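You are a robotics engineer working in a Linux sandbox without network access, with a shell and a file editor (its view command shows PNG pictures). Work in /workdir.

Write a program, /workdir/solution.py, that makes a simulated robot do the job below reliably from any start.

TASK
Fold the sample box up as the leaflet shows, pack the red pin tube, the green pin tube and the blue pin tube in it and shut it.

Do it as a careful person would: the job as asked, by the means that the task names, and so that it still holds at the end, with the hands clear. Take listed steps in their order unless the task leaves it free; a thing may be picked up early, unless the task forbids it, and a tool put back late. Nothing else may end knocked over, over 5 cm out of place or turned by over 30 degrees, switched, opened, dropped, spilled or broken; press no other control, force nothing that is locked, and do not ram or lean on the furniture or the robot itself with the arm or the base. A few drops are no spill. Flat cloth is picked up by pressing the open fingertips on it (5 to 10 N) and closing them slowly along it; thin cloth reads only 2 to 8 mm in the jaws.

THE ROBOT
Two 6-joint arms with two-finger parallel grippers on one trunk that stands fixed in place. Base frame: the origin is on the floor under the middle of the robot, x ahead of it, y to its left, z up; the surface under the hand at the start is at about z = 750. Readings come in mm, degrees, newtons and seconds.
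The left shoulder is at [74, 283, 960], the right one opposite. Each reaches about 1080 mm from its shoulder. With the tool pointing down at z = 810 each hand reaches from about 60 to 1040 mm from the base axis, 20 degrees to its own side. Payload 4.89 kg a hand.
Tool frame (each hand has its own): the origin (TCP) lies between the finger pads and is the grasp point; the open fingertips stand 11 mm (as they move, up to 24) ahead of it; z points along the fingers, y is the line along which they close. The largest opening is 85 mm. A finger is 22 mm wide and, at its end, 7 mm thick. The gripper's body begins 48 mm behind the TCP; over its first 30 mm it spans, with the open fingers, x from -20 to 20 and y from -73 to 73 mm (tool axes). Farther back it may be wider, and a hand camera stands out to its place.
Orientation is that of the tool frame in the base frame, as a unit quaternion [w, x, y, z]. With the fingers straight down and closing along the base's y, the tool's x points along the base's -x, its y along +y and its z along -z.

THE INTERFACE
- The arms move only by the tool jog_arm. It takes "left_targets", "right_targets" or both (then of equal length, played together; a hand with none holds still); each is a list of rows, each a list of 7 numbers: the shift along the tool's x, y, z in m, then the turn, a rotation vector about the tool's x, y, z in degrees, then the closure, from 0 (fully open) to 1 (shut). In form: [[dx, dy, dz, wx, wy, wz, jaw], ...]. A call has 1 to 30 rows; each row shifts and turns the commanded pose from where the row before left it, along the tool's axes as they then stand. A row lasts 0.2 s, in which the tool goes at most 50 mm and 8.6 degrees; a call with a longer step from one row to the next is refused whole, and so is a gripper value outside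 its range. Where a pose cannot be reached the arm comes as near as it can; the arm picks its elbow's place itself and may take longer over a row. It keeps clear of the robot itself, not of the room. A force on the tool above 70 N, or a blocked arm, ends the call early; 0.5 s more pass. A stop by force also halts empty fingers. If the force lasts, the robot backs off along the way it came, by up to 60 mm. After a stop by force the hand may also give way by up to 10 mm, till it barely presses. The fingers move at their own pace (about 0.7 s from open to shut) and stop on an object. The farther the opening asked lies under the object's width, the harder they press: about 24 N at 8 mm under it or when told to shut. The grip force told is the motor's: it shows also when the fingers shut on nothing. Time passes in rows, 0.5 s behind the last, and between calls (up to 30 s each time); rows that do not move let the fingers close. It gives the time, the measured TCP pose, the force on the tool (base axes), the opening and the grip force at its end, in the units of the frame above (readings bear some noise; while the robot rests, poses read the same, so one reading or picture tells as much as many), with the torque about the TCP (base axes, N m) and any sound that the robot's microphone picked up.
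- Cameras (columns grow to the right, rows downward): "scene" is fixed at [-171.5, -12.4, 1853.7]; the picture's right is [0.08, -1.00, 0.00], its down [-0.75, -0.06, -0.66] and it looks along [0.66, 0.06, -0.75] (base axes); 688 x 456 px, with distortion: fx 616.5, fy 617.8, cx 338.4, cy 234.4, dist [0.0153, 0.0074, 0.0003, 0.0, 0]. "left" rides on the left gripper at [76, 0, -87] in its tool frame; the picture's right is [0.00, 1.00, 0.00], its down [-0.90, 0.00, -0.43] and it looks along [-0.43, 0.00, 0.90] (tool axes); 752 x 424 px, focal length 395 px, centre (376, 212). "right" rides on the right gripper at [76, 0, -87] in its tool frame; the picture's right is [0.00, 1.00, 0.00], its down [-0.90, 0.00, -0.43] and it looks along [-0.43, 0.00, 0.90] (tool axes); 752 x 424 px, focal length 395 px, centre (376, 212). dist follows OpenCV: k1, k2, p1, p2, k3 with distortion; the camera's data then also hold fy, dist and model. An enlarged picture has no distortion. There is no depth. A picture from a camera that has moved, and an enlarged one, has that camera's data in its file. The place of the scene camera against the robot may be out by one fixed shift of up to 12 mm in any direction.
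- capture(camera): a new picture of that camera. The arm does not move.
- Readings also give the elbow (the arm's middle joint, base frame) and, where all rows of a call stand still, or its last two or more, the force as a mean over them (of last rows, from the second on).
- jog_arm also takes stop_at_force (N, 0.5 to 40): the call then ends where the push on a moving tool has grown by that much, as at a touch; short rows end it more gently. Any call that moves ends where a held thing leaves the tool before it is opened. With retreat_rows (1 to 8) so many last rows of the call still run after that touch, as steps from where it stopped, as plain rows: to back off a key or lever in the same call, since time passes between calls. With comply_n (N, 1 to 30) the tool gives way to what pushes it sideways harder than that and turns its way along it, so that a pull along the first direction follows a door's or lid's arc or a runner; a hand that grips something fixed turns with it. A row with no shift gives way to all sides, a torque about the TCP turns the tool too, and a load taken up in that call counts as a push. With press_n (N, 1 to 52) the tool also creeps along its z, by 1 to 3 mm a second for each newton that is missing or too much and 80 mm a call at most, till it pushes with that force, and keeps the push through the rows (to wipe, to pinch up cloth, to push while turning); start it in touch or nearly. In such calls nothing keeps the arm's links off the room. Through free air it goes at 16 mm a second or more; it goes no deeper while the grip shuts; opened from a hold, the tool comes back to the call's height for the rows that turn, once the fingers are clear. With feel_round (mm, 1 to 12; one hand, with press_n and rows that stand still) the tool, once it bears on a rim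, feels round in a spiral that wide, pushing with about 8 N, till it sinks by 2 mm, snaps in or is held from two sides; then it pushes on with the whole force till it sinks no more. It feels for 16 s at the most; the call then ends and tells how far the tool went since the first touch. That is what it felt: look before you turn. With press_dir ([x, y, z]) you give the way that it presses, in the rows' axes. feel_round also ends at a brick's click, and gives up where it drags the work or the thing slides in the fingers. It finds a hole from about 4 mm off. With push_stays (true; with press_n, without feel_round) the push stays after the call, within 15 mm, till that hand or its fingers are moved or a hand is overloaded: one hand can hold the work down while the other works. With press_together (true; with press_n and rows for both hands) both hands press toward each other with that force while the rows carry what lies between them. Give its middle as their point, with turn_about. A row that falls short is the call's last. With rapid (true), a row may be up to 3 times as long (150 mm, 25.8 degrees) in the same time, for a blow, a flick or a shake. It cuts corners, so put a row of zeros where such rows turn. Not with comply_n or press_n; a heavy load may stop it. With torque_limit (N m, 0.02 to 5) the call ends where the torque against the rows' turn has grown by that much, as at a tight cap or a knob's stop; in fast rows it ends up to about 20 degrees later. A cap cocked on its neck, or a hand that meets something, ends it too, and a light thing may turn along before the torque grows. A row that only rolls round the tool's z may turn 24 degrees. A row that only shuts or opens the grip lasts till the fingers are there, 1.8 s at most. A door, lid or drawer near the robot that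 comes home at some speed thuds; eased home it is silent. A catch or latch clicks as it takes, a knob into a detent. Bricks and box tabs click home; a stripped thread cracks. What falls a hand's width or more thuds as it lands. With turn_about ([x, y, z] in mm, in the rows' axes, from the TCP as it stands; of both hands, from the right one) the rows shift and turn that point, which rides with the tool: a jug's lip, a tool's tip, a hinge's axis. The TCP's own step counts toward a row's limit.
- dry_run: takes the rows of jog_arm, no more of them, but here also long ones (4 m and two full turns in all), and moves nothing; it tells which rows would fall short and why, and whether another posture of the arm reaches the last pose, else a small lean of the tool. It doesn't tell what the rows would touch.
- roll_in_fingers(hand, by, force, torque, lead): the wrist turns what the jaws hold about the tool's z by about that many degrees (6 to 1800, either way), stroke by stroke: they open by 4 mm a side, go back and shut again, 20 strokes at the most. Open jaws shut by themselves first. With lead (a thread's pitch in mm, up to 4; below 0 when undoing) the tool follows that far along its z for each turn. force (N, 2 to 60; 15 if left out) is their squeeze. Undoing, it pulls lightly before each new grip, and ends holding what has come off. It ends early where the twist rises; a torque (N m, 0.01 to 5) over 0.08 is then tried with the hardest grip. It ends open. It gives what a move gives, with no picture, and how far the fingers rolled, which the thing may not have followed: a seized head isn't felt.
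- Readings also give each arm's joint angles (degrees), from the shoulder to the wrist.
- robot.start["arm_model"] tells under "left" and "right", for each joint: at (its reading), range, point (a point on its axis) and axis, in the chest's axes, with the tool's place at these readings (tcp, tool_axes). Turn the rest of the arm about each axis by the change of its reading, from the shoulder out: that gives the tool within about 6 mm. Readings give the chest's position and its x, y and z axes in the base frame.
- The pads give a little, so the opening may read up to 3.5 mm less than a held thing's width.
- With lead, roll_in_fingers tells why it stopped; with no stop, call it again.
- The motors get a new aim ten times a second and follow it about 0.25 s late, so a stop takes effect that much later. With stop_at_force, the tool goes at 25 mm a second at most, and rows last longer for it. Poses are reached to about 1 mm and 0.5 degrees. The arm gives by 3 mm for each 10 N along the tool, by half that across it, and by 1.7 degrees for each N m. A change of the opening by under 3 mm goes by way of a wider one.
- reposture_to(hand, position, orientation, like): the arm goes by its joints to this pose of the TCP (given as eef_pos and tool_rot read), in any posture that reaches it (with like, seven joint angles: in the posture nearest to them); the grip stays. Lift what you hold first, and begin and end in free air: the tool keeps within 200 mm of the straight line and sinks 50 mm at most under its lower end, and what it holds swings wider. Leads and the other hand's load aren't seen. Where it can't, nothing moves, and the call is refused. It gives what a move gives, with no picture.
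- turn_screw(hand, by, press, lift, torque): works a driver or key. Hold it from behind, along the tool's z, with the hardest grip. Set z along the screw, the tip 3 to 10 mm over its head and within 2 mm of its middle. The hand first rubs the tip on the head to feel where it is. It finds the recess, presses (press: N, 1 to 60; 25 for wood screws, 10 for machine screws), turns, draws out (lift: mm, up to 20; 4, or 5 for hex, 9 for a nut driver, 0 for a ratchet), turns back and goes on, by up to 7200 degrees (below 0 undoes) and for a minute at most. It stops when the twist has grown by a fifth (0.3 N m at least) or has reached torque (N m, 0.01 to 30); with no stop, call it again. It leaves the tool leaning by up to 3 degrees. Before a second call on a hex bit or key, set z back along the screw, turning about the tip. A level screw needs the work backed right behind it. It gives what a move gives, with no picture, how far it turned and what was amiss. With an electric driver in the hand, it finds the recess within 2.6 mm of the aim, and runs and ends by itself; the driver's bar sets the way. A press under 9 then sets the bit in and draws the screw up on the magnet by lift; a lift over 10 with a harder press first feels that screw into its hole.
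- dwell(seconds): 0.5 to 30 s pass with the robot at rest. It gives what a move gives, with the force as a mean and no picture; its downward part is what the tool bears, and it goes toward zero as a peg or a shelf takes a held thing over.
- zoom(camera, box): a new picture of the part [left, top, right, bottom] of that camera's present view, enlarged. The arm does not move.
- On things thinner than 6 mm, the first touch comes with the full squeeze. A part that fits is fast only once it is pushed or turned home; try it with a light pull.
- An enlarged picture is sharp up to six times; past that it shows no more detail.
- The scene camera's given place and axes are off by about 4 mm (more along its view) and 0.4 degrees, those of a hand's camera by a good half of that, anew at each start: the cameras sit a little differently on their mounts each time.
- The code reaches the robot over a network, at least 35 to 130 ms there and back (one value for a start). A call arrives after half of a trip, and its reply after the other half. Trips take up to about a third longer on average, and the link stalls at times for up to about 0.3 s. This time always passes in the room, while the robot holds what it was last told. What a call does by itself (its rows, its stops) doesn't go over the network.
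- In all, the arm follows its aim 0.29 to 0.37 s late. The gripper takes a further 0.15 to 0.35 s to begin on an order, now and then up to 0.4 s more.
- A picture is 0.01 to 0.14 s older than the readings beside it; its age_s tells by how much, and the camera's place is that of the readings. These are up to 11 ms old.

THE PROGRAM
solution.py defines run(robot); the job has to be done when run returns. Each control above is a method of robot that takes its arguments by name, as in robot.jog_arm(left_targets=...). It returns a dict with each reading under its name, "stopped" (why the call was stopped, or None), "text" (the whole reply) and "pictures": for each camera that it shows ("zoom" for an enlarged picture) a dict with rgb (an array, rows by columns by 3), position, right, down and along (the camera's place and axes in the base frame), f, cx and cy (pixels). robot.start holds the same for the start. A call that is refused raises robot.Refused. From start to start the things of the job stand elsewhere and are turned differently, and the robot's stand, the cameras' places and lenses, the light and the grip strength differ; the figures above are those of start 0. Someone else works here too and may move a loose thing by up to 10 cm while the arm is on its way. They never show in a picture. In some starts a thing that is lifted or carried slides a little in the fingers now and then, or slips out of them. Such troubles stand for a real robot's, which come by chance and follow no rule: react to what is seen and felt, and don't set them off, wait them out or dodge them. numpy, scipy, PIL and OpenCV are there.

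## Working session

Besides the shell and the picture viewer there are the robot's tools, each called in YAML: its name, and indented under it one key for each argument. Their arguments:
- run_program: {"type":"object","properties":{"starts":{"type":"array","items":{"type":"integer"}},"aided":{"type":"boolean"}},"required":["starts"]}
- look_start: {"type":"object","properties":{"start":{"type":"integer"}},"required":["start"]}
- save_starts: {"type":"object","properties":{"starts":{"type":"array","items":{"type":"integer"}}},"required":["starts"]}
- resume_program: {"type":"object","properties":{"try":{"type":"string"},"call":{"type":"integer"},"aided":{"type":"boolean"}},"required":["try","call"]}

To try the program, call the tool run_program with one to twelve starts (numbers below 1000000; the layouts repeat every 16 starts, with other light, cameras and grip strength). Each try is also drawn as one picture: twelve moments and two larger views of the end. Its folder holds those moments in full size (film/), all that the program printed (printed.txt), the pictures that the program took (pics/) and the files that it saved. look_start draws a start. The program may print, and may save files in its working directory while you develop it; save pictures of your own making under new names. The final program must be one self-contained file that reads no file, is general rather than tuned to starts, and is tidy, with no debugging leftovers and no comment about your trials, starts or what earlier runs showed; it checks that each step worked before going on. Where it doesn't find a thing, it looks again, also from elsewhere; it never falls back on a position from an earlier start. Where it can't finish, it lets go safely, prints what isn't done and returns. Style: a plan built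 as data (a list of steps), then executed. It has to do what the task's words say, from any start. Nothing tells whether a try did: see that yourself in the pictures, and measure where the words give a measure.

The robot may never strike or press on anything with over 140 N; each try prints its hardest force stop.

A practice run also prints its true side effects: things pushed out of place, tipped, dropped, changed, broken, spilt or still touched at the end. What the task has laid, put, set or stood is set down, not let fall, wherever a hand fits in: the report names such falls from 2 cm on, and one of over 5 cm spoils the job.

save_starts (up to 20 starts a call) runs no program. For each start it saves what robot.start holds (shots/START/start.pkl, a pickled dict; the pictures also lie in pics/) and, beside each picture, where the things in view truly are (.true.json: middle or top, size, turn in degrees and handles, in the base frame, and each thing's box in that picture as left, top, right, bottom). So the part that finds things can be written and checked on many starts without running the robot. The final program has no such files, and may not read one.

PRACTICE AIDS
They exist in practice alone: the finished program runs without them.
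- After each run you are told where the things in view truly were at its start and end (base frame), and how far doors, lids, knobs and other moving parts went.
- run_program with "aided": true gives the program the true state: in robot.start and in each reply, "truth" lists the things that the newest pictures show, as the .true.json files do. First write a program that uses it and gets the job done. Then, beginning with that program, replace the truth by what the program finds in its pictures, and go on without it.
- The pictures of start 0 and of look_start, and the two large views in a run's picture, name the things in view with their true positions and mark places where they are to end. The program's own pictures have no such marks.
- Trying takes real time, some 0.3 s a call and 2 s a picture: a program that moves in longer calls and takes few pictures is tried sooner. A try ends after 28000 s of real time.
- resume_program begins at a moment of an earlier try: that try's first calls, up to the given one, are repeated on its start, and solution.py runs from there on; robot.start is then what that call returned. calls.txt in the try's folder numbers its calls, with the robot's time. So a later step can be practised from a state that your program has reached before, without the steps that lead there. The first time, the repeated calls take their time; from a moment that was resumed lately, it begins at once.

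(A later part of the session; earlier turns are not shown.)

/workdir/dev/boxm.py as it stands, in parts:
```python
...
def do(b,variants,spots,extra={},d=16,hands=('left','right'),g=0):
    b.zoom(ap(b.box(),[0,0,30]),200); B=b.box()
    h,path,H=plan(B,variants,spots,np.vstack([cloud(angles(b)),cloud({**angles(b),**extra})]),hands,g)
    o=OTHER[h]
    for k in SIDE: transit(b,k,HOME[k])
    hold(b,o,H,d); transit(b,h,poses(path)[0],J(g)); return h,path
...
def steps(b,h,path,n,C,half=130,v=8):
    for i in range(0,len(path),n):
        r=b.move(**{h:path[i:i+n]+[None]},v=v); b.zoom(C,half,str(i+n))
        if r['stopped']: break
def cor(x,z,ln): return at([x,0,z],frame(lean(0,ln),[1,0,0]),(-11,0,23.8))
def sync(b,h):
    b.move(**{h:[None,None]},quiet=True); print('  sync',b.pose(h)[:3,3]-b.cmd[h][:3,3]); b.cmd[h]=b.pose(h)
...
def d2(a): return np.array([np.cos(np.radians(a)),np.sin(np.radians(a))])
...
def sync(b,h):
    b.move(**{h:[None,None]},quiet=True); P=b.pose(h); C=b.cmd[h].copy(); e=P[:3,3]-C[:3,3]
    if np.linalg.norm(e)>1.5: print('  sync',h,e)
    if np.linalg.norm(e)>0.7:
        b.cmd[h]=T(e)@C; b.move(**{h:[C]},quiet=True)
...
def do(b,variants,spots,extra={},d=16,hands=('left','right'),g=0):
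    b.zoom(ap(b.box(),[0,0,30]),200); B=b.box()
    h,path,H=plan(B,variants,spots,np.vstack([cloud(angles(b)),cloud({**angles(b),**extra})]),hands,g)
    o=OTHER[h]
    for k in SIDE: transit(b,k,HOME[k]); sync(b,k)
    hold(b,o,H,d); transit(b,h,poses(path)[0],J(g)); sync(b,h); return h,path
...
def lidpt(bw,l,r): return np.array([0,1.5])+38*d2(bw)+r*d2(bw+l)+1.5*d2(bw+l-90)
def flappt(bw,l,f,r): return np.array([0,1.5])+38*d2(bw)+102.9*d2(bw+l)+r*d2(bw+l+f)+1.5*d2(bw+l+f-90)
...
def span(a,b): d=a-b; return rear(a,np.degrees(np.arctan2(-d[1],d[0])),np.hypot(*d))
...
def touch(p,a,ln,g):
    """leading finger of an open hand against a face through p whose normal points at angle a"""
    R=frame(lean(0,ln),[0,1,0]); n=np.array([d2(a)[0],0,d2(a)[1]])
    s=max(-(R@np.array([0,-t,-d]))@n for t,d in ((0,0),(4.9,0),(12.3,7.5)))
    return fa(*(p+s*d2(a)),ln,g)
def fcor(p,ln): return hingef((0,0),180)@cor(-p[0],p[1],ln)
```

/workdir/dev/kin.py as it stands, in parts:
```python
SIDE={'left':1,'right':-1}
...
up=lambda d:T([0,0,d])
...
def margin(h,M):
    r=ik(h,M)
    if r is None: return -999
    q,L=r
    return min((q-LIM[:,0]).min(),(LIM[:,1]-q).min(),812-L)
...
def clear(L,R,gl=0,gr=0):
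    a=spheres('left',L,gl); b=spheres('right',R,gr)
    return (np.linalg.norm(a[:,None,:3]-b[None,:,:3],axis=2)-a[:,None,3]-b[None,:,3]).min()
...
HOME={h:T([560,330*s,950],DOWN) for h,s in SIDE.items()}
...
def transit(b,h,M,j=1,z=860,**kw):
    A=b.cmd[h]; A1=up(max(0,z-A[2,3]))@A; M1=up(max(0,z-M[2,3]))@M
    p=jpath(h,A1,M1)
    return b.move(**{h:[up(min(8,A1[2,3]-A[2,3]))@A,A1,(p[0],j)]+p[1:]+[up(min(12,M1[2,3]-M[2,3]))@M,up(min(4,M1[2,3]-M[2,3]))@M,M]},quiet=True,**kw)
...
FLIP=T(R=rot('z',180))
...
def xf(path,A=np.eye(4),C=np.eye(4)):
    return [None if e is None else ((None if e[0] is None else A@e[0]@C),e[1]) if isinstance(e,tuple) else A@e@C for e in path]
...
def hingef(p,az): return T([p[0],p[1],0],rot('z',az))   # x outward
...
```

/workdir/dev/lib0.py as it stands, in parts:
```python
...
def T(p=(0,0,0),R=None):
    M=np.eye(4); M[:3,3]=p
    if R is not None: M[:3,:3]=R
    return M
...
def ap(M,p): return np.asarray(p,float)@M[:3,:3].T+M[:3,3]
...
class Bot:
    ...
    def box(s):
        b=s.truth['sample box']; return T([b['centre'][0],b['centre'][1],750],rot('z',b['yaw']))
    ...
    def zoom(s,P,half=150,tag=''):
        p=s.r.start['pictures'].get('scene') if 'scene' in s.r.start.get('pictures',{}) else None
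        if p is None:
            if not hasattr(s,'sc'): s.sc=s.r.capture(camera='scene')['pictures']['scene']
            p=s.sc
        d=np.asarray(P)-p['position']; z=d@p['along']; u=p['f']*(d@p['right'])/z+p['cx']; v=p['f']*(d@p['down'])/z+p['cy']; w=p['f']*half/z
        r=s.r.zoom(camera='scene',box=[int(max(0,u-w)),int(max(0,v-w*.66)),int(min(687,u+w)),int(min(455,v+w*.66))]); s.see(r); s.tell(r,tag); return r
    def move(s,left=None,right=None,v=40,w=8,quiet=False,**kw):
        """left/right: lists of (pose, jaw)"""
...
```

View /workdir/dev/v.png

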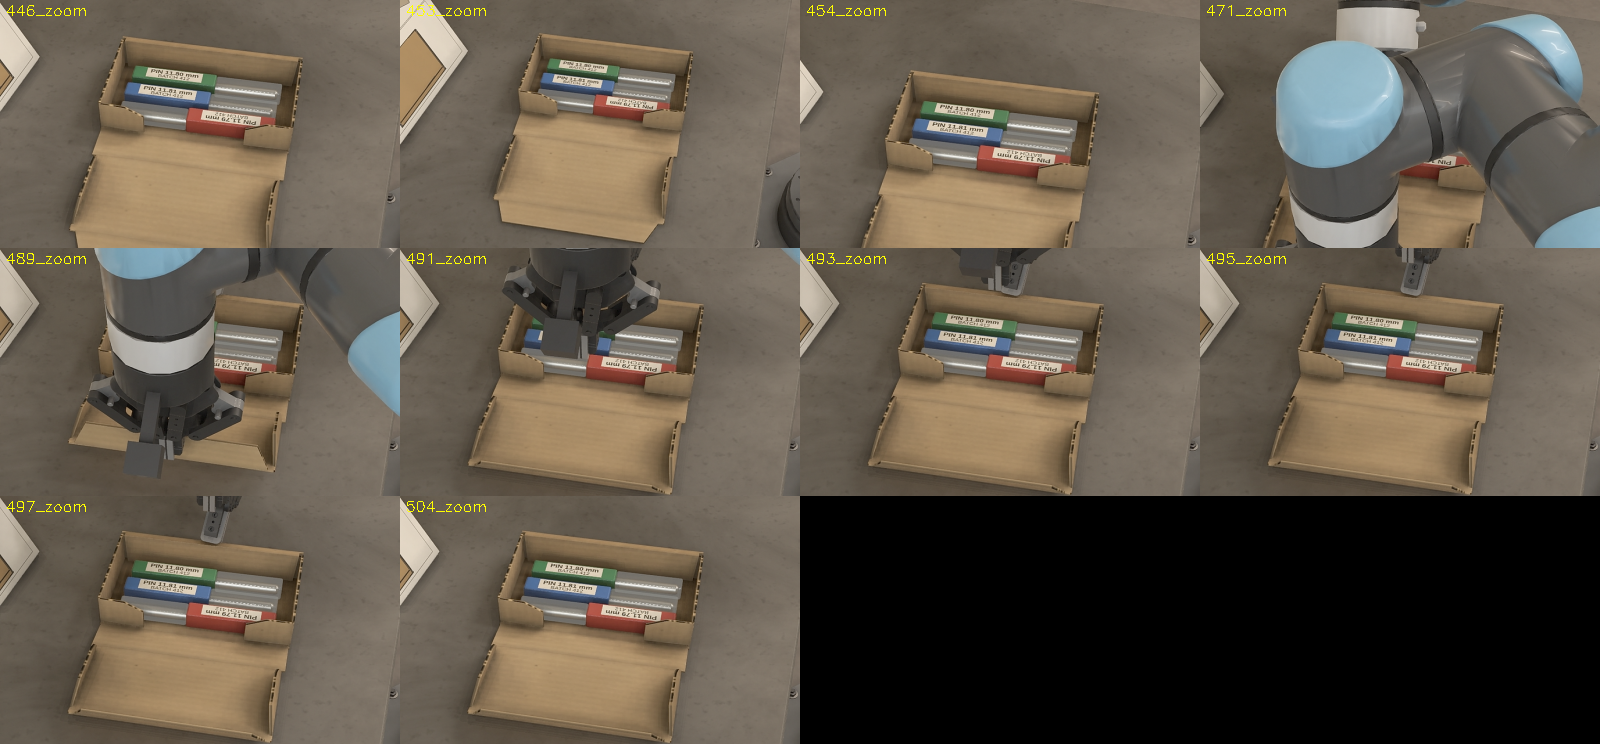

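```bash
cd /workdir; cat > dev/e14.py <<'E'
def main(robot):
    b=Bot(robot)
    for k in SIDE: transit(b,k,HOME[k]); sync(b,k)
    b.zoom([680,60,780],230)
    B=b.box(); C=ap(b.box(),[0,60,50]); H=hingef((0,56.6),90)
    p3=[cor(170,10,22),cor(150,10,22),cor(144,10,22)]+[cor(*(flappt(bw,l,62,8)-2*d2(bw+l)),22) for bw,l in [(2,2),(6,6),(12,12)]+[(bw,np.interp(bw,[12,60],[14,30])) for bw in np.arange(18,88,6)]+[(90,30),(90,36),(90,42)]]
    h,p=do(b,[xf(p3,H)],[(0,-54,41)],d=12,hands=['left'])
    steps(b,h,p,5,C,200,v=15)
    b.move(**{h:p[:-11:-1]+[up(30)@p[-11]]})
    for k in SIDE: transit(b,k,HOME[k],z=960)
    b.zoom(C,200)
E
dev/mk e14
```

```text
(no output)
```

resume_program:
  try: "030_start9"
  call: 446
  aided: true

```text
start 9: the program ran to its end; ended at 1048 s after 35 calls; force stops 0; side effects: none; picture: runs/031_start9/film.png
truly, at the start (base frame, mm): sample box middle [759.0, 125.0, 751.0], turned -41.0 degrees; red pin tube middle [641.0, -198.0, 760.0], turned 42.0 degrees; sample box inside top [760.0, 126.0, 753.0], turned -41.0 degrees; green pin tube middle [420.0, 26.0, 760.0], turned -129.0 degrees; blue pin tube middle [544.0, -150.0, 760.0], turned -153.0 degrees; sample box left front ear middle [622.0, 141.0, 751.0], turned to 0.0 degrees (shut 90.0, open 0.0); sample box left side middle [671.0, 200.0, 751.0], turned to 0.0 degrees (shut 90.0, open 0.0); sample box left back ear middle [720.0, 257.0, 751.0], turned to 0.0 degrees (shut 90.0, open 0.0); sample box wall top middle [696.0, 50.0, 751.0], turned to -0.0 degrees (shut 90.0, open 0.0); sample box inner wall middle [681.0, 33.0, 751.0], turned to 0.0 degrees (shut 90.0, open 0.0); sample box front wall middle [710.0, 67.0, 751.0], turned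 to -0.0 degrees (shut 90.0, open 0.0); sample box left lid wing middle [776.0, 306.0, 751.0], turned to 0.0 degrees (shut 90.0, open 0.0); sample box back wall middle [809.0, 182.0, 751.0], turned to -0.0 degrees (shut 90.0, open 0.0); sample box lid middle [854.0, 236.0, 751.0], turned to -0.0 degrees (shut 90.0, open 0.0); sample box right front ear middle [797.0, -9.0, 751.0], turned to 0.0 degrees (shut 90.0, open 0.0); sample box right side middle [847.0, 50.0, 751.0], turned to 0.0 degrees (shut 90.0, open 0.0)
truly, at the end (base frame, mm): sample box middle [625.0, -7.0, 751.0], turned -40.0 degrees; red pin tube middle [649.0, 20.0, 763.0], turned -40.0 degrees; green pin tube middle [611.0, -23.0, 763.0], turned 140.0 degrees; blue pin tube middle [631.0, -2.0, 763.0], turned 140.0 degrees; sample box left lid wing middle [616.0, 122.0, 834.0], turned to 98.1 degrees (shut 90.0, open 0.0); sample box lid flap middle [702.0, 83.0, 886.0], turned to 52.3 degrees (shut 90.0, open 0.0); sample box left back ear middle [603.0, 82.0, 771.0], turned to 88.4 degrees (shut 90.0, open 0.0); sample box right front ear middle [647.0, -96.0, 771.0], turned to 89.5 degrees (shut 90.0, open 0.0); sample box lid middle [693.0, 72.0, 826.0], turned to 19.3 degrees (shut 90.0, open 0.0); sample box wall top middle [591.0, -48.0, 790.0], turned to 81.7 degrees (shut 90.0, open 0.0); sample box left side middle [551.0, 55.0, 771.0], turned to 88.5 degrees (shut 90.0, open 0.0); sample box front wall middle [589.0, -51.0, 771.0], turned to 89.2 degrees (shut 90.0, open 0.0); sample box inner wall middle [593.0, -45.0, 772.0], turned to 97.1 degrees (shut 90.0, open 0.0); sample box right side middle [700.0, -70.0, 771.0], turned to 88.5 degrees (shut 90.0, open 0.0); sample box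 back wall middle [670.0, 46.0, 765.0], turned to 46.4 degrees (shut 90.0, open 0.0); sample box left front ear middle [535.0, -1.0, 771.0], turned to 89.5 degrees (shut 90.0, open 0.0)
truly, parts that move: sample box left front ear turns from 90 (shut) to 0 (open) degrees: 0 at the start, 0 to 89.5 on the way, 89.5 at the end; sample box left side turns from 90 (shut) to 0 (open) degrees: 0 at the start, 0 to 88.7 on the way, 88.5 at the end; sample box left back ear turns from 90 (shut) to 0 (open) degrees: 0 at the start, 0 to 88.4 on the way, 88.4 at the end; sample box wall top turns from 90 (shut) to 0 (open) degrees: -0 at the start, -0 to 81.8 on the way, 81.7 at the end; sample box inner wall turns from 90 (shut) to 0 (open) degrees: 0 at the start, 0 to 97.1 on the way, 97.1 at the end; sample box front wall turns from 90 (shut) to 0 (open) degrees: -0 at the start, -0 to 90 on the way, 89.2 at the end; sample box left lid wing turns from 90 (shut) to 0 (open) degrees: 0 at the start, 0 to 98.2 on the way, 98.1 at the end; sample box back wall turns from 90 (shut) to 0 (open) degrees: -0 at the start, -0.2 to 90.7 on the way, 46.4 at the end
```

```bash
cd /workdir; dev/s zoom 2:
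```

```text
 | BW 9, FW 89, IW 97, LBE 88, LLW 98, LS 89, L -2, LF 52, RFE 90, RS 88, WT 82 | [([624.0, -7.0, 751.0], -40.0, 0)]
 | BW 9, FW 89, IW 97, LBE 88, LLW 98, LS 89, L -2, LF 52, RFE 90, RS 88, WT 82 | [([624.0, -7.0, 751.0], -40.0, 0)]
plan left (0, 0, (0, -54, 41), 280, 40, 41, 45, 35)
  sync right [-0.58  1.55  2.21]
  t=1011.3 right pos [580.3 -61.7 810. ] err [-1.38 -0.15  9.71] 1.1deg F [-6.1, 1.1, 22.5] gap 0.0 22.7 
  t=1021.4 left pos [761.6 157.5 802.7] err [-1.14 -0.85  1.03] 0.1deg F [0.9, -0.2, -0.3] gap 0.2 25.8 
5 | BW 14, FW 89, IW 97, LLW 98, LS 89, LF 52, RBE 86, RLW 101, RS 88, WT 82 | [([625.0, -7.0, 751.0], -40.0, 0)]
  t=1024.4 left pos [725.7 112.3 884.8] err [ 0.64 -1.14 -0.23] 0.2deg F [0.9, 1.9, -0.1] gap 0.2 22.0 
10 | BW 46, FW 89, IW 97, LFE 90, LLW 98, LS 88, L 12, LF 52, RLW 101, RS 88, WT 82 | [([625.0, -7.0, 752.0], -40.0, 0)]
  t=1027.2 left pos [672.8  48.7 910.2] err [ 1.38 -0.81  1.3 ] 0.3deg F [0.9, 1.5, 2.6] gap 0.2 21.7 
15 | BW 83, FW 89, IW 97, LFE 90, LLW 98, LS 88, L 11, LF 52, RLW 101, RS 88, WT 82 | [([625.0, -7.0, 751.0], -40.0, 0)]
  t=1029.3 left pos [630.3  -2.1 890.6] err [ 0.98 -1.44  1.15] 0.1deg F [1.1, -1.7, 0.8] gap 0.2 22.0 
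20 | BW 91, FW 89, IW 97, LFE 90, LLW 98, LS 88, L 38, LF 52, RLW 101, RS 88, WT 82 | [([625.0, -7.0, 751.0], -40.0, 0)]
  t=1030.5 left pos [625.2  -7.6 883.1] err [ 1.15 -0.66  1.15] 0.1deg F [0.7, 0.0, 1.2] gap 0.2 22.0 
25 | BW 91, FW 89, IW 97, LFE 90, LLW 98, LS 88, L 44, LF 52, RLW 101, RS 88, WT 82 | [([625.0, -7.0, 751.0], -40.0, 0)]
  t=1033.6 left pos [715.5  97.5 925.8] err [ 0.71 -3.7   1.52] 0.2deg F [0.1, -0.5, -0.5] gap 0.2 25.7 
 | BW 46, FW 89, IW 97, LBE 88, LLW 98, LS 88, L 19, LF 52, RFE 90, RS 88, WT 82 | [([625.0, -7.0, 751.0], -40.0, 0)]
/workdir/runs/031_start9
481 1048.4 s zoom
```

View /workdir/dev/v.png

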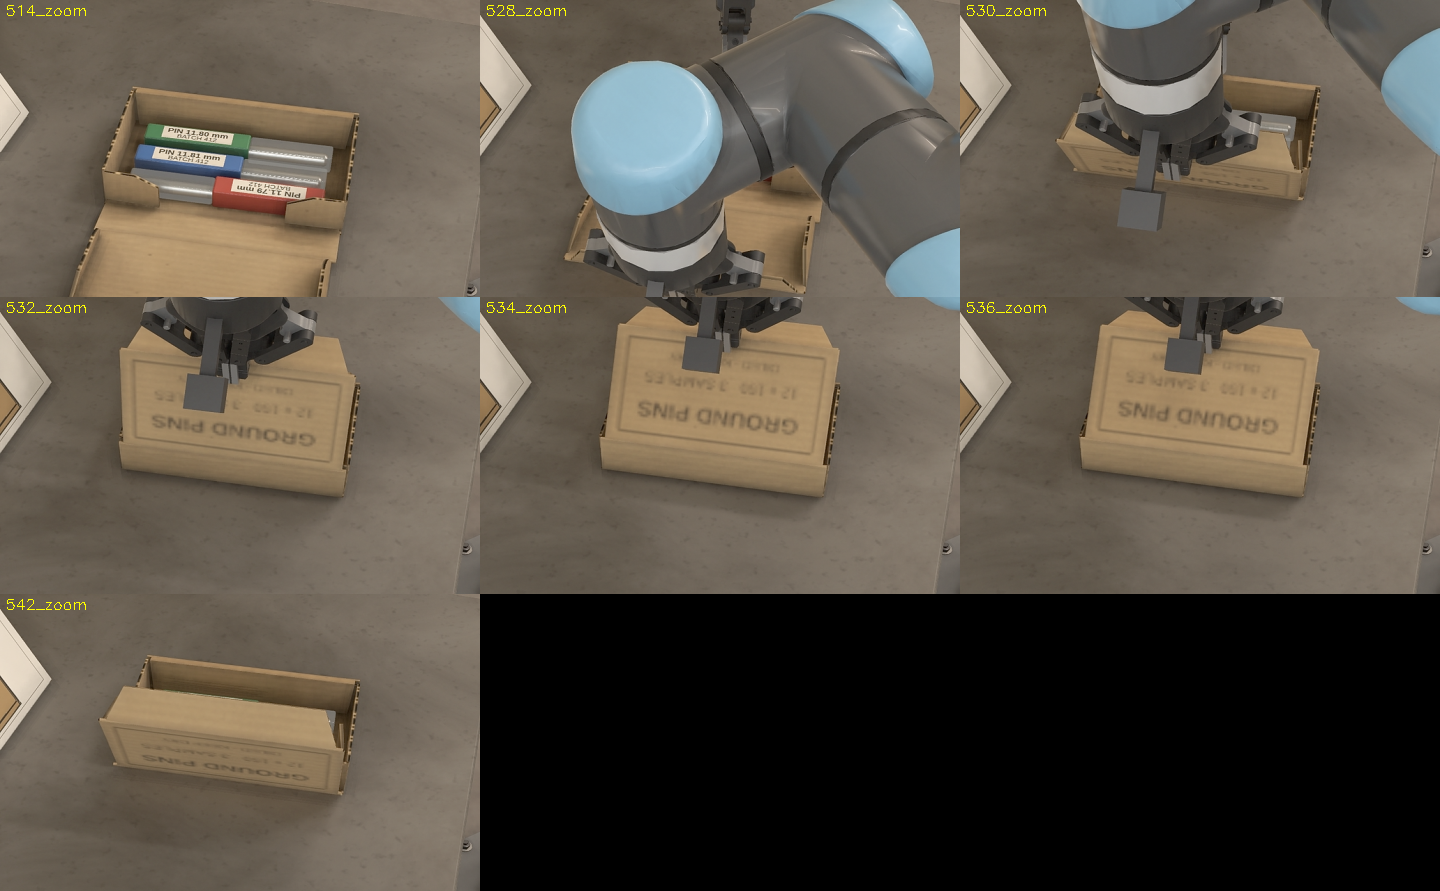

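```bash
cd /workdir; cat >> dev/boxm.py <<'E'
def strad2(th,g=62,z=28,x=2.5):
    """rear finger at the back wall, front finger on the lid th degrees from shut"""
    a=np.array([x,z]); rs=np.linspace(30,80,501); P=np.array([lidpt(89,91-th,r) for r in rs]); i=np.argmin(abs(np.linalg.norm(P-a,axis=1)-g))
    return span(a,P[i])
E
cat > dev/e15.py <<'E'
def main(robot):
    b=Bot(robot)
    for k in SIDE: transit(b,k,HOME[k]); sync(b,k)
    b.zoom([680,60,780],230)
    B=b.box(); C=ap(b.box(),[0,0,40]); H=hingef((0,56.6),90); g=62
    p1=[touch(lidpt(bw,l,r),bw+l-90,32,g) for bw,l,r in ((40,15,85),(50,22,85),(62,28,85),(75,32,72),(85,36,62),(90,40,56),(90,48,56))]
    p2=[touch(lidpt(90,56,56),56,32,g),strad2(28,x=5),strad2(22)]
    h,p=do(b,[xf(p1,H)],[(0,-54,41)],d=10,hands=['left'],g=g); o='right'
    Fl=np.eye(4) if (B@H@p1[0][0])[:3,0]@p[0][0][:3,0]>0 else FLIP
    steps(b,h,p,4,C,150,v=15)
    q=[fcor(flappt(89,69,f,20)+d,12) for f,d in ((45,[-25,10]),(45,0),(55,0),(70,0),(85,0),(95,0),(102,0))]
    q2=[fcor(flappt(89,91-th,f,20),12) for th,f in ((19,102),(15,100))]
    Fo=max((np.eye(4),FLIP),key=lambda F:min(margin(o,B@H@q[-1]@F),clear(B@H@p2[-1][0]@Fl,B@H@q[-1]@F,g,0)))
    print('clear',clear(B@H@p2[-1][0]@Fl,B@H@q[-1]@Fo,g,0))
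    transit(b,o,HOME[o]); b.zoom(C,150); B=b.box()
    steps(b,h,xf(p2,B@H,Fl),4,C,150,v=8); B=b.box()
    q=xf(q,B@H,Fo); transit(b,o,q[0]); sync(b,o)
    steps(b,o,q[1:],3,C,150,v=5)
    b.move(left=xf([strad2(19),strad2(15)],B@H,Fl)+[None],right=xf(q2,B@H,Fo)+[None],v=3); b.zoom(C,150)
    b.move(left=xf([strad2(9)],B@H,Fl)+[None],right=xf([T([-4,0,0])@q2[-1]],B@H,Fo)+[None],v=3,w=2); b.zoom(C,150)
    b.move(right=xf([T([-30,0,3])@q2[-1]],B@H,Fo)+[None],v=5); b.zoom(C,150)
    b.move(right=xf([fcor(np.array(x),12) for x in ((-130,90),(-80,90),(-80,60),(-80,43))],B@H,Fo)+[None,None],v=8); b.zoom(C,150)
    transit(b,h,HOME[h]); robot.dwell(seconds=10);b.zoom(C,150)
    transit(b,o,HOME[o]); b.zoom(C,150); robot.dwell(seconds=30); b.zoom(C,150)
E
dev/mk e15
```

```text
(no output)
```

resume_program:
  try: "031_start9"
  call: 481
  aided: true

```text
start 9: the program ran to its end; ended at 1161 s after 50 calls; force stops 0; side effects: none; picture: runs/032_start9/film.png
truly, at the start (base frame, mm): sample box middle [759.0, 125.0, 751.0], turned -41.0 degrees; red pin tube middle [641.0, -198.0, 760.0], turned 42.0 degrees; sample box inside top [760.0, 126.0, 753.0], turned -41.0 degrees; green pin tube middle [420.0, 26.0, 760.0], turned -129.0 degrees; blue pin tube middle [544.0, -150.0, 760.0], turned -153.0 degrees; sample box left front ear middle [622.0, 141.0, 751.0], turned to 0.0 degrees (shut 90.0, open 0.0); sample box left side middle [671.0, 200.0, 751.0], turned to 0.0 degrees (shut 90.0, open 0.0); sample box left back ear middle [720.0, 257.0, 751.0], turned to 0.0 degrees (shut 90.0, open 0.0); sample box wall top middle [696.0, 50.0, 751.0], turned to -0.0 degrees (shut 90.0, open 0.0); sample box inner wall middle [681.0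, 33.0, 751.0], turned to 0.0 degrees (shut 90.0, open 0.0); sample box front wall middle [710.0, 67.0, 751.0], turned to -0.0 degrees (shut 90.0, open 0.0); sample box left lid wing middle [776.0, 306.0, 751.0], turned to 0.0 degrees (shut 90.0, open 0.0); sample box back wall middle [809.0, 182.0, 751.0], turned to -0.0 degrees (shut 90.0, open 0.0); sample box lid middle [854.0, 236.0, 751.0], turned to -0.0 degrees (shut 90.0, open 0.0); sample box right front ear middle [797.0, -9.0, 751.0], turned to 0.0 degrees (shut 90.0, open 0.0); sample box right side middle [847.0, 50.0, 751.0], turned to 0.0 degrees (shut 90.0, open 0.0)
truly, at the end (base frame, mm): sample box middle [626.0, -8.0, 751.0], turned -40.0 degrees; red pin tube middle [649.0, 20.0, 763.0], turned -40.0 degrees; green pin tube middle [611.0, -24.0, 763.0], turned 140.0 degrees; blue pin tube middle [631.0, -3.0, 763.0], turned 140.0 degrees; sample box left lid wing middle [591.0, 91.0, 830.0], turned to 97.0 degrees (shut 90.0, open 0.0); sample box left back ear middle [603.0, 82.0, 771.0], turned to 88.4 degrees (shut 90.0, open 0.0); sample box wall top middle [591.0, -49.0, 790.0], turned to 83.3 degrees (shut 90.0, open 0.0); sample box lid flap middle [654.0, 25.0, 891.0], turned to 29.3 degrees (shut 90.0, open 0.0); sample box left side middle [552.0, 55.0, 771.0], turned to 88.5 degrees (shut 90.0, open 0.0); sample box lid middle [669.0, 43.0, 831.0], turned to 53.4 degrees (shut 90.0, open 0.0); sample box front wall middle [589.0, -51.0, 771.0], turned to 89.2 degrees (shut 90.0, open 0.0); sample box right side middle [700.0, -70.0, 771.0], turned to 88.5 degrees (shut 90.0, open 0.0); sample box back wall middle [670.0, 44.0, 766.0], turned to 51.5 degrees (shut 90.0, open 0.0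); sample box right lid wing middle [729.0, -25.0, 830.0], turned to 100.2 degrees (shut 90.0, open 0.0); sample box left front ear middle [535.0, -1.0, 771.0], turned to 89.4 degrees (shut 90.0, open 0.0); sample box right back ear middle [718.0, -15.0, 771.0], turned to 87.1 degrees (shut 90.0, open 0.0)
truly, parts that move: sample box left front ear turns from 90 (shut) to 0 (open) degrees: 0 at the start, 0 to 90.1 on the way, 89.4 at the end; sample box left side turns from 90 (shut) to 0 (open) degrees: 0 at the start, 0 to 88.6 on the way, 88.5 at the end; sample box left back ear turns from 90 (shut) to 0 (open) degrees: 0 at the start, 0 to 90.1 on the way, 88.4 at the end; sample box wall top turns from 90 (shut) to 0 (open) degrees: -0 at the start, -0 to 83.3 on the way, 83.3 at the end; sample box inner wall turns from 90 (shut) to 0 (open) degrees: 0 at the start, 0 to 97.1 on the way, 95.6 at the end; sample box front wall turns from 90 (shut) to 0 (open) degrees: -0 at the start, -0 to 90.7 on the way, 89.2 at the end; sample box left lid wing turns from 90 (shut) to 0 (open) degrees: 0 at the start, 0 to 98.1 on the way, 97 at the end; sample box back wall turns from 90 (shut) to 0 (open) degrees: -0 at the start, -0 to 90.7 on the way, 51.5 at the end
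```

```bash
cd /workdir; dev/s zoom 3:
```

```text
 | BW 46, FW 89, IW 97, LBE 88, LFE 90, LLW 98, LS 88, L 19, LF 52, RFE 90, RS 88, WT 82 | [([625.0, -7.0, 751.0], -40.0, 0)]
 | BW 46, FW 89, IW 97, LBE 88, LFE 90, LLW 98, LS 88, L 19, LF 52, RFE 90, RS 88, WT 82 | [([625.0, -7.0, 751.0], -40.0, 0)]
plan left (0, 0, (0, -54, 41), 200, 27, 55, 50, 45)
  sync right [1.21 0.79 2.07]
  t=1072.6 right pos [580.3 -44.1 813. ] err [0.11 0.59 8.67] 0.9deg F [-2.5, -2.8, 20.1] gap 0.0 22.8 
  t=1081.2 left pos [682.   60.  859.3] err [1.82 1.24 1.82] 0.5deg F [0.4, 0.8, 1.2] gap 62.1 0.0 
4 | BW 77, FW 91, IW 96, LBE 88, LLW 98, LS 89, L 28, LF 52, RBE 88, RLW 101, RS 89, WT 83 | [([626.0, -7.0, 751.0], -40.0, 0)]
  t=1083.0 left pos [659.3  33.3 829.3] err [0.55 0.07 1.54] 0.3deg F [2.4, 1.6, 4.6] gap 63.2 1.7 
8 | BW 82, FW 90, IW 96, LBE 89, LLW 98, LS 89, L 54, LF 21, RBE 89, RLW 101, RS 89, WT 83 | [([626.0, -7.0, 751.0], -40.0, 0)]
clear 38.68199354046227
 | BW 91, FW 89, IW 96, LBE 90, LLW 98, LS 89, L 48, LF 28, RBE 90, RLW 101, RS 89, WT 83 | [([626.0, -7.0, 751.0], -40.0, 0)]
  t=1090.3 left pos [655.8  26.4 810. ] err [ 2.25  0.57 -0.08] 0.2deg F [0.4, 2.3, 1.9] gap 62.4 0.2 
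4 | BW 91, FW 89, IW 96, LBE 90, LLW 98, LS 89, L 64, LF 29, RBE 90, RLW 101, RS 89, WT 83 | [([625.0, -9.0, 751.0], -40.0, 0)]
  sync right [-0.8   0.06 -1.6 ]
  t=1098.7 right pos [580.7 -62.4 835.1] err [-0.37 -1.04 -0.07] 0.5deg F [-3.2, -3.1, 0.5] gap 0.0 21.6 
3 | BW 82, FW 89, IW 96, LBE 89, LFE 89, LLW 98, L 70, LF 62, RBE 89, RLW 101, RS 89, WT 83 | [([625.0, -9.0, 751.0], -40.0, 0)]
  t=1100.5 right pos [587.  -55.7 829.7] err [-0.2  -1.65  0.1 ] 0.7deg F [-3.4, -2.9, 0.3] gap 0.0 22.4 
6 | BW 82, FW 89, IW 96, LBE 89, LFE 89, LLW 98, L 70, LF 84, RBE 89, RLW 101, RS 89, WT 83 | [([625.0, -8.0, 751.0], -40.0, 0)]
  t=1102.6 left pos [652.6  22.6 811.4] err [2.31 1.46 3.33] 0.2deg F [2.1, 2.6, 8.0] gap 64.8 4.9 
  t=1102.6 right pos [585.  -57.5 816.7] err [-0.74 -1.71 -0.63] 0.5deg F [-1.6, -3.7, -0.6] gap 0.0 22.0 
 | BW 84, FW 89, IW 96, LBE 89, LFE 89, LLW 97, L 74, LF 85, RBE 89, RLW 100, RS 89, WT 83 | [([625.0, -8.0, 751.0], -40.0, 0)]
  t=1104.9 left pos [650.8  20.8 811.2] err [2.31 1.81 5.19] 0.4deg F [2.4, 2.3, 11.4] gap 65.7 11.4 
  t=1104.9 right pos [582.8 -60.2 815.2] err [-0.37 -1.35 -2.13] 0.7deg F [-3.5, -4.9, 0.4] gap 0.0 21.4 
 | BW 84, FW 89, IW 96, LBE 89, LFE 89, LLW 97, L 76, LF 78, RBE 89, RLW 100, RS 89, WT 83 | [([626.0, -8.0, 751.0], -40.0, 0)]
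  t=1106.8 right pos [570.6 -74.7 819.5] err [ 4.14  4.07 -0.83] 0.5deg F [0.4, 1.9, 0.3] gap 0.0 23.0 stopped in row 7 (left hand): the held thing left the tool; the commanded p
 | BW 91, FW 89, IW 96, LBE 90, LFE 89, LLW 97, L 73, LF 34, RBE 90, RLW 100, RS 89, WT 83 | [([625.0, -8.0, 751.0], -40.0, 0)]
  t=1112.1 right pos [598.9 -38.7 820.7] err [-0.96  0.26  6.71] 0.4deg F [-2.9, 2.1, 13.3] gap 0.0 21.9 
 | BW 86, FW 89, IW 96, LBE 89, LFE 89, LLW 97, L 91, LF 10, RBE 89, RLW 100, RS 88, WT 83 | [([626.0, -8.0, 751.0], -40.0, 0)]
 | BW 87, FW 89, IW 96, LBE 89, LFE 90, LLW 97, LS 88, L 91, LF 9, RLW 100, RS 88, WT 83 | [([626.0, -8.0, 751.0], -40.0, 0)]
 | BW 52, FW 89, IW 96, LBE 88, LFE 89, LLW 97, LS 88, L 53, LF 29, RLW 100, RS 88, WT 83 | [([626.0, -8.0, 751.0], -40.0, 0)]
 | BW 52, FW 89, IW 96, LBE 88, LFE 89, LLW 97, LS 88, L 53, LF 29, RLW 100, RS 88, WT 83 | [([626.0, -8.0, 751.0], -40.0, 0)]
/workdir/runs/032_start9
531 1161.1 s zoom
```

View /workdir/dev/v.png

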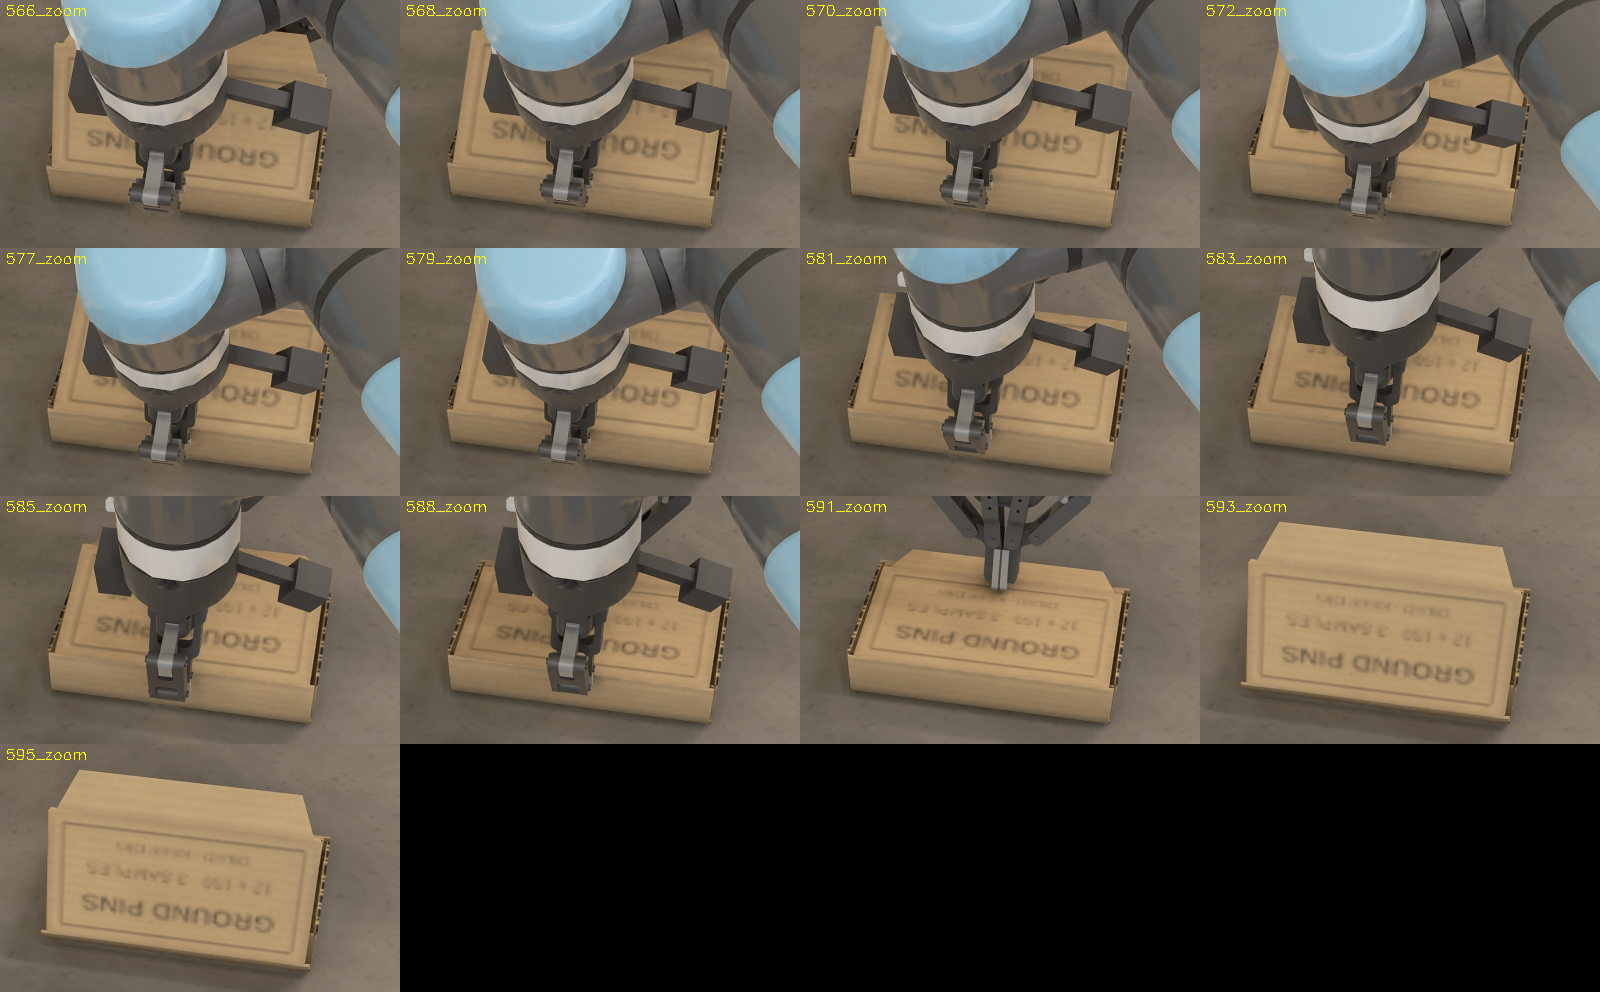

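```bash
cd /workdir; cat > dev/e15.py <<'E'
def main(robot):
    b=Bot(robot)
    for k in SIDE: transit(b,k,HOME[k]); sync(b,k)
    b.zoom([680,60,780],230)
    B=b.box(); C=ap(b.box(),[0,0,40]); H=hingef((0,56.6),90); g=76
    S=lambda th,x=-1: strad2(th,g,30,x)
    p1=[touch(lidpt(bw,l,r),bw+l-90,32,g) for bw,l,r in ((40,15,85),(50,22,85),(62,28,85),(75,32,75),(85,34,70),(90,36,70))]
    p2=[touch(lidpt(90,46,70),46,32,g),touch(lidpt(90,56,70),56,32,g),S(27,3),S(20)]
    h,p=do(b,[xf(p1,H)],[(0,-54,41)],d=10,hands=['left'],g=g,extra={'back wall':90,'lid':42}); o='right'
    Fl=np.eye(4) if (B@H@p1[0][0])[:3,0]@p[0][0][:3,0]>0 else FLIP
    steps(b,h,p,8,C,150,v=15)
    q=[fcor(flappt(89,69,f,19)+d,15) for f,d in ((45,[-25,10]),(45,0),(55,0),(70,0),(85,0),(95,0),(110,0))]
    q2=[fcor(flappt(89,91-th,f,19),15) for th,f in ((19,110),(14,110))]
    Fo=max((np.eye(4),FLIP),key=lambda F:min(margin(o,B@H@q[-1]@F),clear(B@H@S(5)[0]@Fl,B@H@q2[-1]@F,g,0)))
    print('clear',clear(B@H@S(5)[0]@Fl,B@H@q2[-1]@Fo,g,0))
    transit(b,o,HOME[o]); b.zoom(C,150); B=b.box()
    steps(b,h,xf(p2,B@H,Fl),4,C,150,v=8); B1=b.box()
    q=xf(q,B@H,Fo); transit(b,o,q[0]); sync(b,o)
    steps(b,o,q[1:],3,C,150,v=5)
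    b.move(left=xf([S(16),S(10)],B@H,Fl)+[None],right=xf(q2,B@H,Fo)+[None],v=3); b.zoom(C,150)
    b.move(left=xf([S(3)],B@H,Fl)+[None],right=xf([T([-4,0,0])@q2[-1]],B@H,Fo)+[None],v=3,w=2); b.zoom(C,150)
    for i in range(2): b.move(right=xf([T([-30,0,3])@q2[-1]],B@H,Fo)+[None],v=5)
    b.zoom(C,150)
    b.move(left=xf([S(-3)],B@H,Fl)+[None],v=3,w=2); b.zoom(C,150)
    for i in range(2): b.move(left=[(T(-15*b.cmd[h][:3,2])@b.cmd[h],0),None],v=3,w=2); b.zoom(C,150)
    transit(b,h,HOME[h]); b.zoom(C,150)
    b.move(right=xf([fcor(np.array(x),12) for x in ((-130,90),(-70,90),(-70,60),(-70,43))],B@H,Fo)+[None,None],v=8); b.zoom(C,150)
    robot.dwell(seconds=10);b.zoom(C,150)
    transit(b,o,HOME[o]); b.zoom(C,150); robot.dwell(seconds=30); b.zoom(C,150)
E
dev/mk e15
```

```text
(no output)
```

resume_program:
  try: "031_start9"
  call: 481
  aided: true

```text
start 9: the program ran to its end; ended at 1170 s after 56 calls; force stops 0; side effects: none; picture: runs/033_start9/film.png
truly, at the start (base frame, mm): sample box middle [759.0, 125.0, 751.0], turned -41.0 degrees; red pin tube middle [641.0, -198.0, 760.0], turned 42.0 degrees; sample box inside top [760.0, 126.0, 753.0], turned -41.0 degrees; green pin tube middle [420.0, 26.0, 760.0], turned -129.0 degrees; blue pin tube middle [544.0, -150.0, 760.0], turned -153.0 degrees; sample box left front ear middle [622.0, 141.0, 751.0], turned to 0.0 degrees (shut 90.0, open 0.0); sample box left side middle [671.0, 200.0, 751.0], turned to 0.0 degrees (shut 90.0, open 0.0); sample box left back ear middle [720.0, 257.0, 751.0], turned to 0.0 degrees (shut 90.0, open 0.0); sample box wall top middle [696.0, 50.0, 751.0], turned to -0.0 degrees (shut 90.0, open 0.0); sample box inner wall middle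 [681.0, 33.0, 751.0], turned to 0.0 degrees (shut 90.0, open 0.0); sample box front wall middle [710.0, 67.0, 751.0], turned to -0.0 degrees (shut 90.0, open 0.0); sample box left lid wing middle [776.0, 306.0, 751.0], turned to 0.0 degrees (shut 90.0, open 0.0); sample box back wall middle [809.0, 182.0, 751.0], turned to -0.0 degrees (shut 90.0, open 0.0); sample box lid middle [854.0, 236.0, 751.0], turned to -0.0 degrees (shut 90.0, open 0.0); sample box right front ear middle [797.0, -9.0, 751.0], turned to 0.0 degrees (shut 90.0, open 0.0); sample box right side middle [847.0, 50.0, 751.0], turned to 0.0 degrees (shut 90.0, open 0.0)
truly, at the end (base frame, mm): sample box middle [625.0, -9.0, 751.0], turned -40.0 degrees; red pin tube middle [648.0, 18.0, 763.0], turned -40.0 degrees; sample box right front ear middle [647.0, -97.0, 771.0], turned to 89.5 degrees (shut 90.0, open 0.0); sample box left back ear middle [602.0, 80.0, 771.0], turned to 89.2 degrees (shut 90.0, open 0.0); sample box wall top middle [590.0, -50.0, 790.0], turned to 81.7 degrees (shut 90.0, open 0.0); sample box left lid wing middle [559.0, 53.0, 776.0], turned to 97.5 degrees (shut 90.0, open 0.0); sample box left side middle [551.0, 53.0, 771.0], turned to 89.0 degrees (shut 90.0, open 0.0); sample box front wall middle [588.0, -53.0, 771.0], turned to 89.2 degrees (shut 90.0, open 0.0); sample box inner wall middle [593.0, -47.0, 772.0], turned to 97.2 degrees (shut 90.0, open 0.0); sample box lid flap middle [596.0, -44.0, 774.0], turned to 85.6 degrees (shut 90.0, open 0.0); sample box right side middle [699.0, -72.0, 771.0], turned to 89.0 degrees (shut 90.0, open 0.0); sample box right lid wing middle [696.0, -63.0, 776.0], turned to 100.3 degrees (shut 90.0, open 0.0); sample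 box back wall middle [662.0, 35.0, 771.0], turned to 86.7 degrees (shut 90.0, open 0.0); sample box lid middle [630.0, -4.0, 789.0], turned to 93.6 degrees (shut 90.0, open 0.0); sample box left front ear middle [535.0, -3.0, 771.0], turned to 89.5 degrees (shut 90.0, open 0.0); sample box right back ear middle [717.0, -17.0, 771.0], turned to 89.2 degrees (shut 90.0, open 0.0)
truly, parts that move: sample box left front ear turns from 90 (shut) to 0 (open) degrees: 0 at the start, 0 to 90 on the way, 89.5 at the end; sample box left side turns from 90 (shut) to 0 (open) degrees: 0 at the start, 0 to 89 on the way, 89 at the end; sample box left back ear turns from 90 (shut) to 0 (open) degrees: 0 at the start, 0 to 90.1 on the way, 89.2 at the end; sample box wall top turns from 90 (shut) to 0 (open) degrees: -0 at the start, -0 to 81.8 on the way, 81.7 at the end; sample box inner wall turns from 90 (shut) to 0 (open) degrees: 0 at the start, 0 to 97.2 on the way, 97.2 at the end; sample box front wall turns from 90 (shut) to 0 (open) degrees: -0 at the start, -0 to 90.7 on the way, 89.2 at the end; sample box left lid wing turns from 90 (shut) to 0 (open) degrees: 0 at the start, 0 to 98.1 on the way, 97.5 at the end; sample box back wall turns from 90 (shut) to 0 (open) degrees: -0 at the start, -0 to 90.7 on the way, 86.7 at the end
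```

```bash
cd /workdir; dev/s zoom 3: | sed -E 's/(FW|IW|LBE|LFE|RBE|RFE|RS|LS|WT) [0-9]+,? ?//g'
```

```text
 | BW 46, LLW 98, L 19, LF 52, | [([625.0, -7.0, 751.0], -40.0, 0)]
 | BW 46, LLW 98, L 19, LF 52, | [([625.0, -7.0, 751.0], -40.0, 0)]
plan left (0, 0, (0, -54, 41), 240, 40, 41, 50, 60)
  sync right [0.12 0.97 1.91]
  t=1074.2 right pos [577.2 -53.4 810.7] err [1.22 0.17 8.41] 1.2deg F [-1.0, -1.8, 18.8] gap 0.0 22.7 
  t=1083.4 left pos [664.2  38.9 839.3] err [ 1.98  1.55 -0.69] 0.3deg F [0.3, 0.8, 0.8] gap 76.2 0.0 
8 | BW 91, LLW 98, L 34, LF 52, RLW 101, | [([626.0, -7.0, 751.0], -40.0, 0)]
clear -4.7880968212559765
 | BW 91, LLW 98, L 34, LF 52, RLW 101, | [([625.0, -7.0, 751.0], -40.0, 0)]
  t=1092.8 left pos [644.7  16.1 810.5] err [ 1.13  0.97 -0.02] 0.2deg F [1.0, 1.7, 1.9] gap 76.2 0.1 
4 | BW 91, LLW 98, L 68, LF 52, RLW 101, | [([625.0, -8.0, 751.0], -40.0, 0)]
  sync right [ 0.4  -1.12 -2.34]
  t=1100.9 right pos [581.5 -59.5 836.7] err [0.7  0.17 1.63] 0.7deg F [-1.7, -0.5, 1.2] gap 0.0 21.8 
3 | BW 89, LLW 98, L 71, LF 62, RLW 101, | [([625.0, -8.0, 751.0], -40.0, 0)]
  t=1102.5 right pos [588.4 -51.2 831.2] err [ 0.1  -0.47  1.95] 0.8deg F [-2.4, -6.5, 2.0] gap 0.0 22.4 
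6 | BW 84, LLW 98, L 76, LF 98, RLW 101, | [([625.0, -8.0, 751.0], -40.0, 0)]
  t=1104.6 left pos [642.6  13.7 805.8] err [2.16 2.3  0.33] 0.3deg F [2.8, 5.3, 1.0] gap 77.7 2.9 
  t=1104.6 right pos [586.  -52.8 815.8] err [-1.16 -0.7   0.32] 0.8deg F [-1.8, -5.7, -0.5] gap 0.0 22.1 
 | BW 85, LLW 98, L 83, LF 98, RLW 101, | [([625.0, -7.0, 751.0], -40.0, 0)]
  t=1106.4 left pos [641.4  10.5 802.2] err [2.83 1.32 0.81] 0.2deg F [1.3, 5.6, 3.2] gap 78.2 4.5 
  t=1106.4 right pos [583.7 -53.8 815.9] err [-0.89  1.36  0.42] 0.8deg F [-2.2, -3.2, 0.3] gap 0.0 22.3 
 | BW 86, LLW 98, L 89, LF 89, RLW 100, | [([626.0, -8.0, 751.0], -40.0, 0)]
  t=1108.7 right pos [567.9 -74.5 820.5] err [0.03 0.58 2.02] 0.7deg F [-0.5, 0.0, -0.3] gap 0.0 23.4 
  t=1109.8 right pos [567.9 -74.5 820.5] err [0.03 0.58 2.02] 0.7deg F [-0.4, 0.1, -0.7] gap 0.0 23.1 
 | BW 87, LLW 98, L 89, LF 89, RLW 100, | [([625.0, -9.0, 751.0], -40.0, 0)]
  t=1111.1 left pos [639.9  10.  800.2] err [2.66 2.41 2.61] 4.5deg F [0.3, 0.9, -0.3] gap 76.3 0.3 stopped in row 3 (left hand): the held thing left the tool; the commanded p
 | BW 87, LLW 98, L 92, LF 87, RLW 100, | [([625.0, -9.0, 751.0], -40.0, 0)]
  t=1113.1 left pos [642.2  11.3 815.4] err [ 0.7  -0.67  0.42] 0.1deg F [0.6, -0.6, -0.5] gap 85.2 0.2 
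 | BW 87, LLW 98, L 92, LF 87, RLW 100, | [([625.0, -9.0, 751.0], -40.0, 0)]
  t=1115.2 left pos [643.2  13.7 830. ] err [ 0.1  -0.23  0.23] 0.1deg F [-0.2, -0.1, -0.1] gap 85.2 0.1 
 | BW 87, LLW 98, L 92, LF 87, RLW 100, | [([625.0, -9.0, 751.0], -40.0, 0)]
 | BW 87, LLW 98, L 92, LF 87, RLW 100, | [([625.0, -9.0, 751.0], -40.0, 0)]
  t=1124.5 right pos [606.4 -29.  817. ] err [0.11 0.3  3.01] 0.7deg F [-0.5, -0.6, 1.9] gap 0.0 21.8 
 | BW 87, LLW 98, L 93, LF 86, RLW 100, | [([625.0, -9.0, 751.0], -40.0, 0)]
 | BW 87, LLW 98, L 94, LF 86, RLW 100, | [([625.0, -9.0, 751.0], -40.0, 0)]
 | BW 87, LLW 98, L 94, LF 86, RLW 100, | [([625.0, -9.0, 751.0], -40.0, 0)]
 | BW 87, LLW 98, L 94, LF 86, RLW 100, | [([625.0, -9.0, 751.0], -40.0, 0)]
/workdir/runs/033_start9
537 1169.7 s zoom
```

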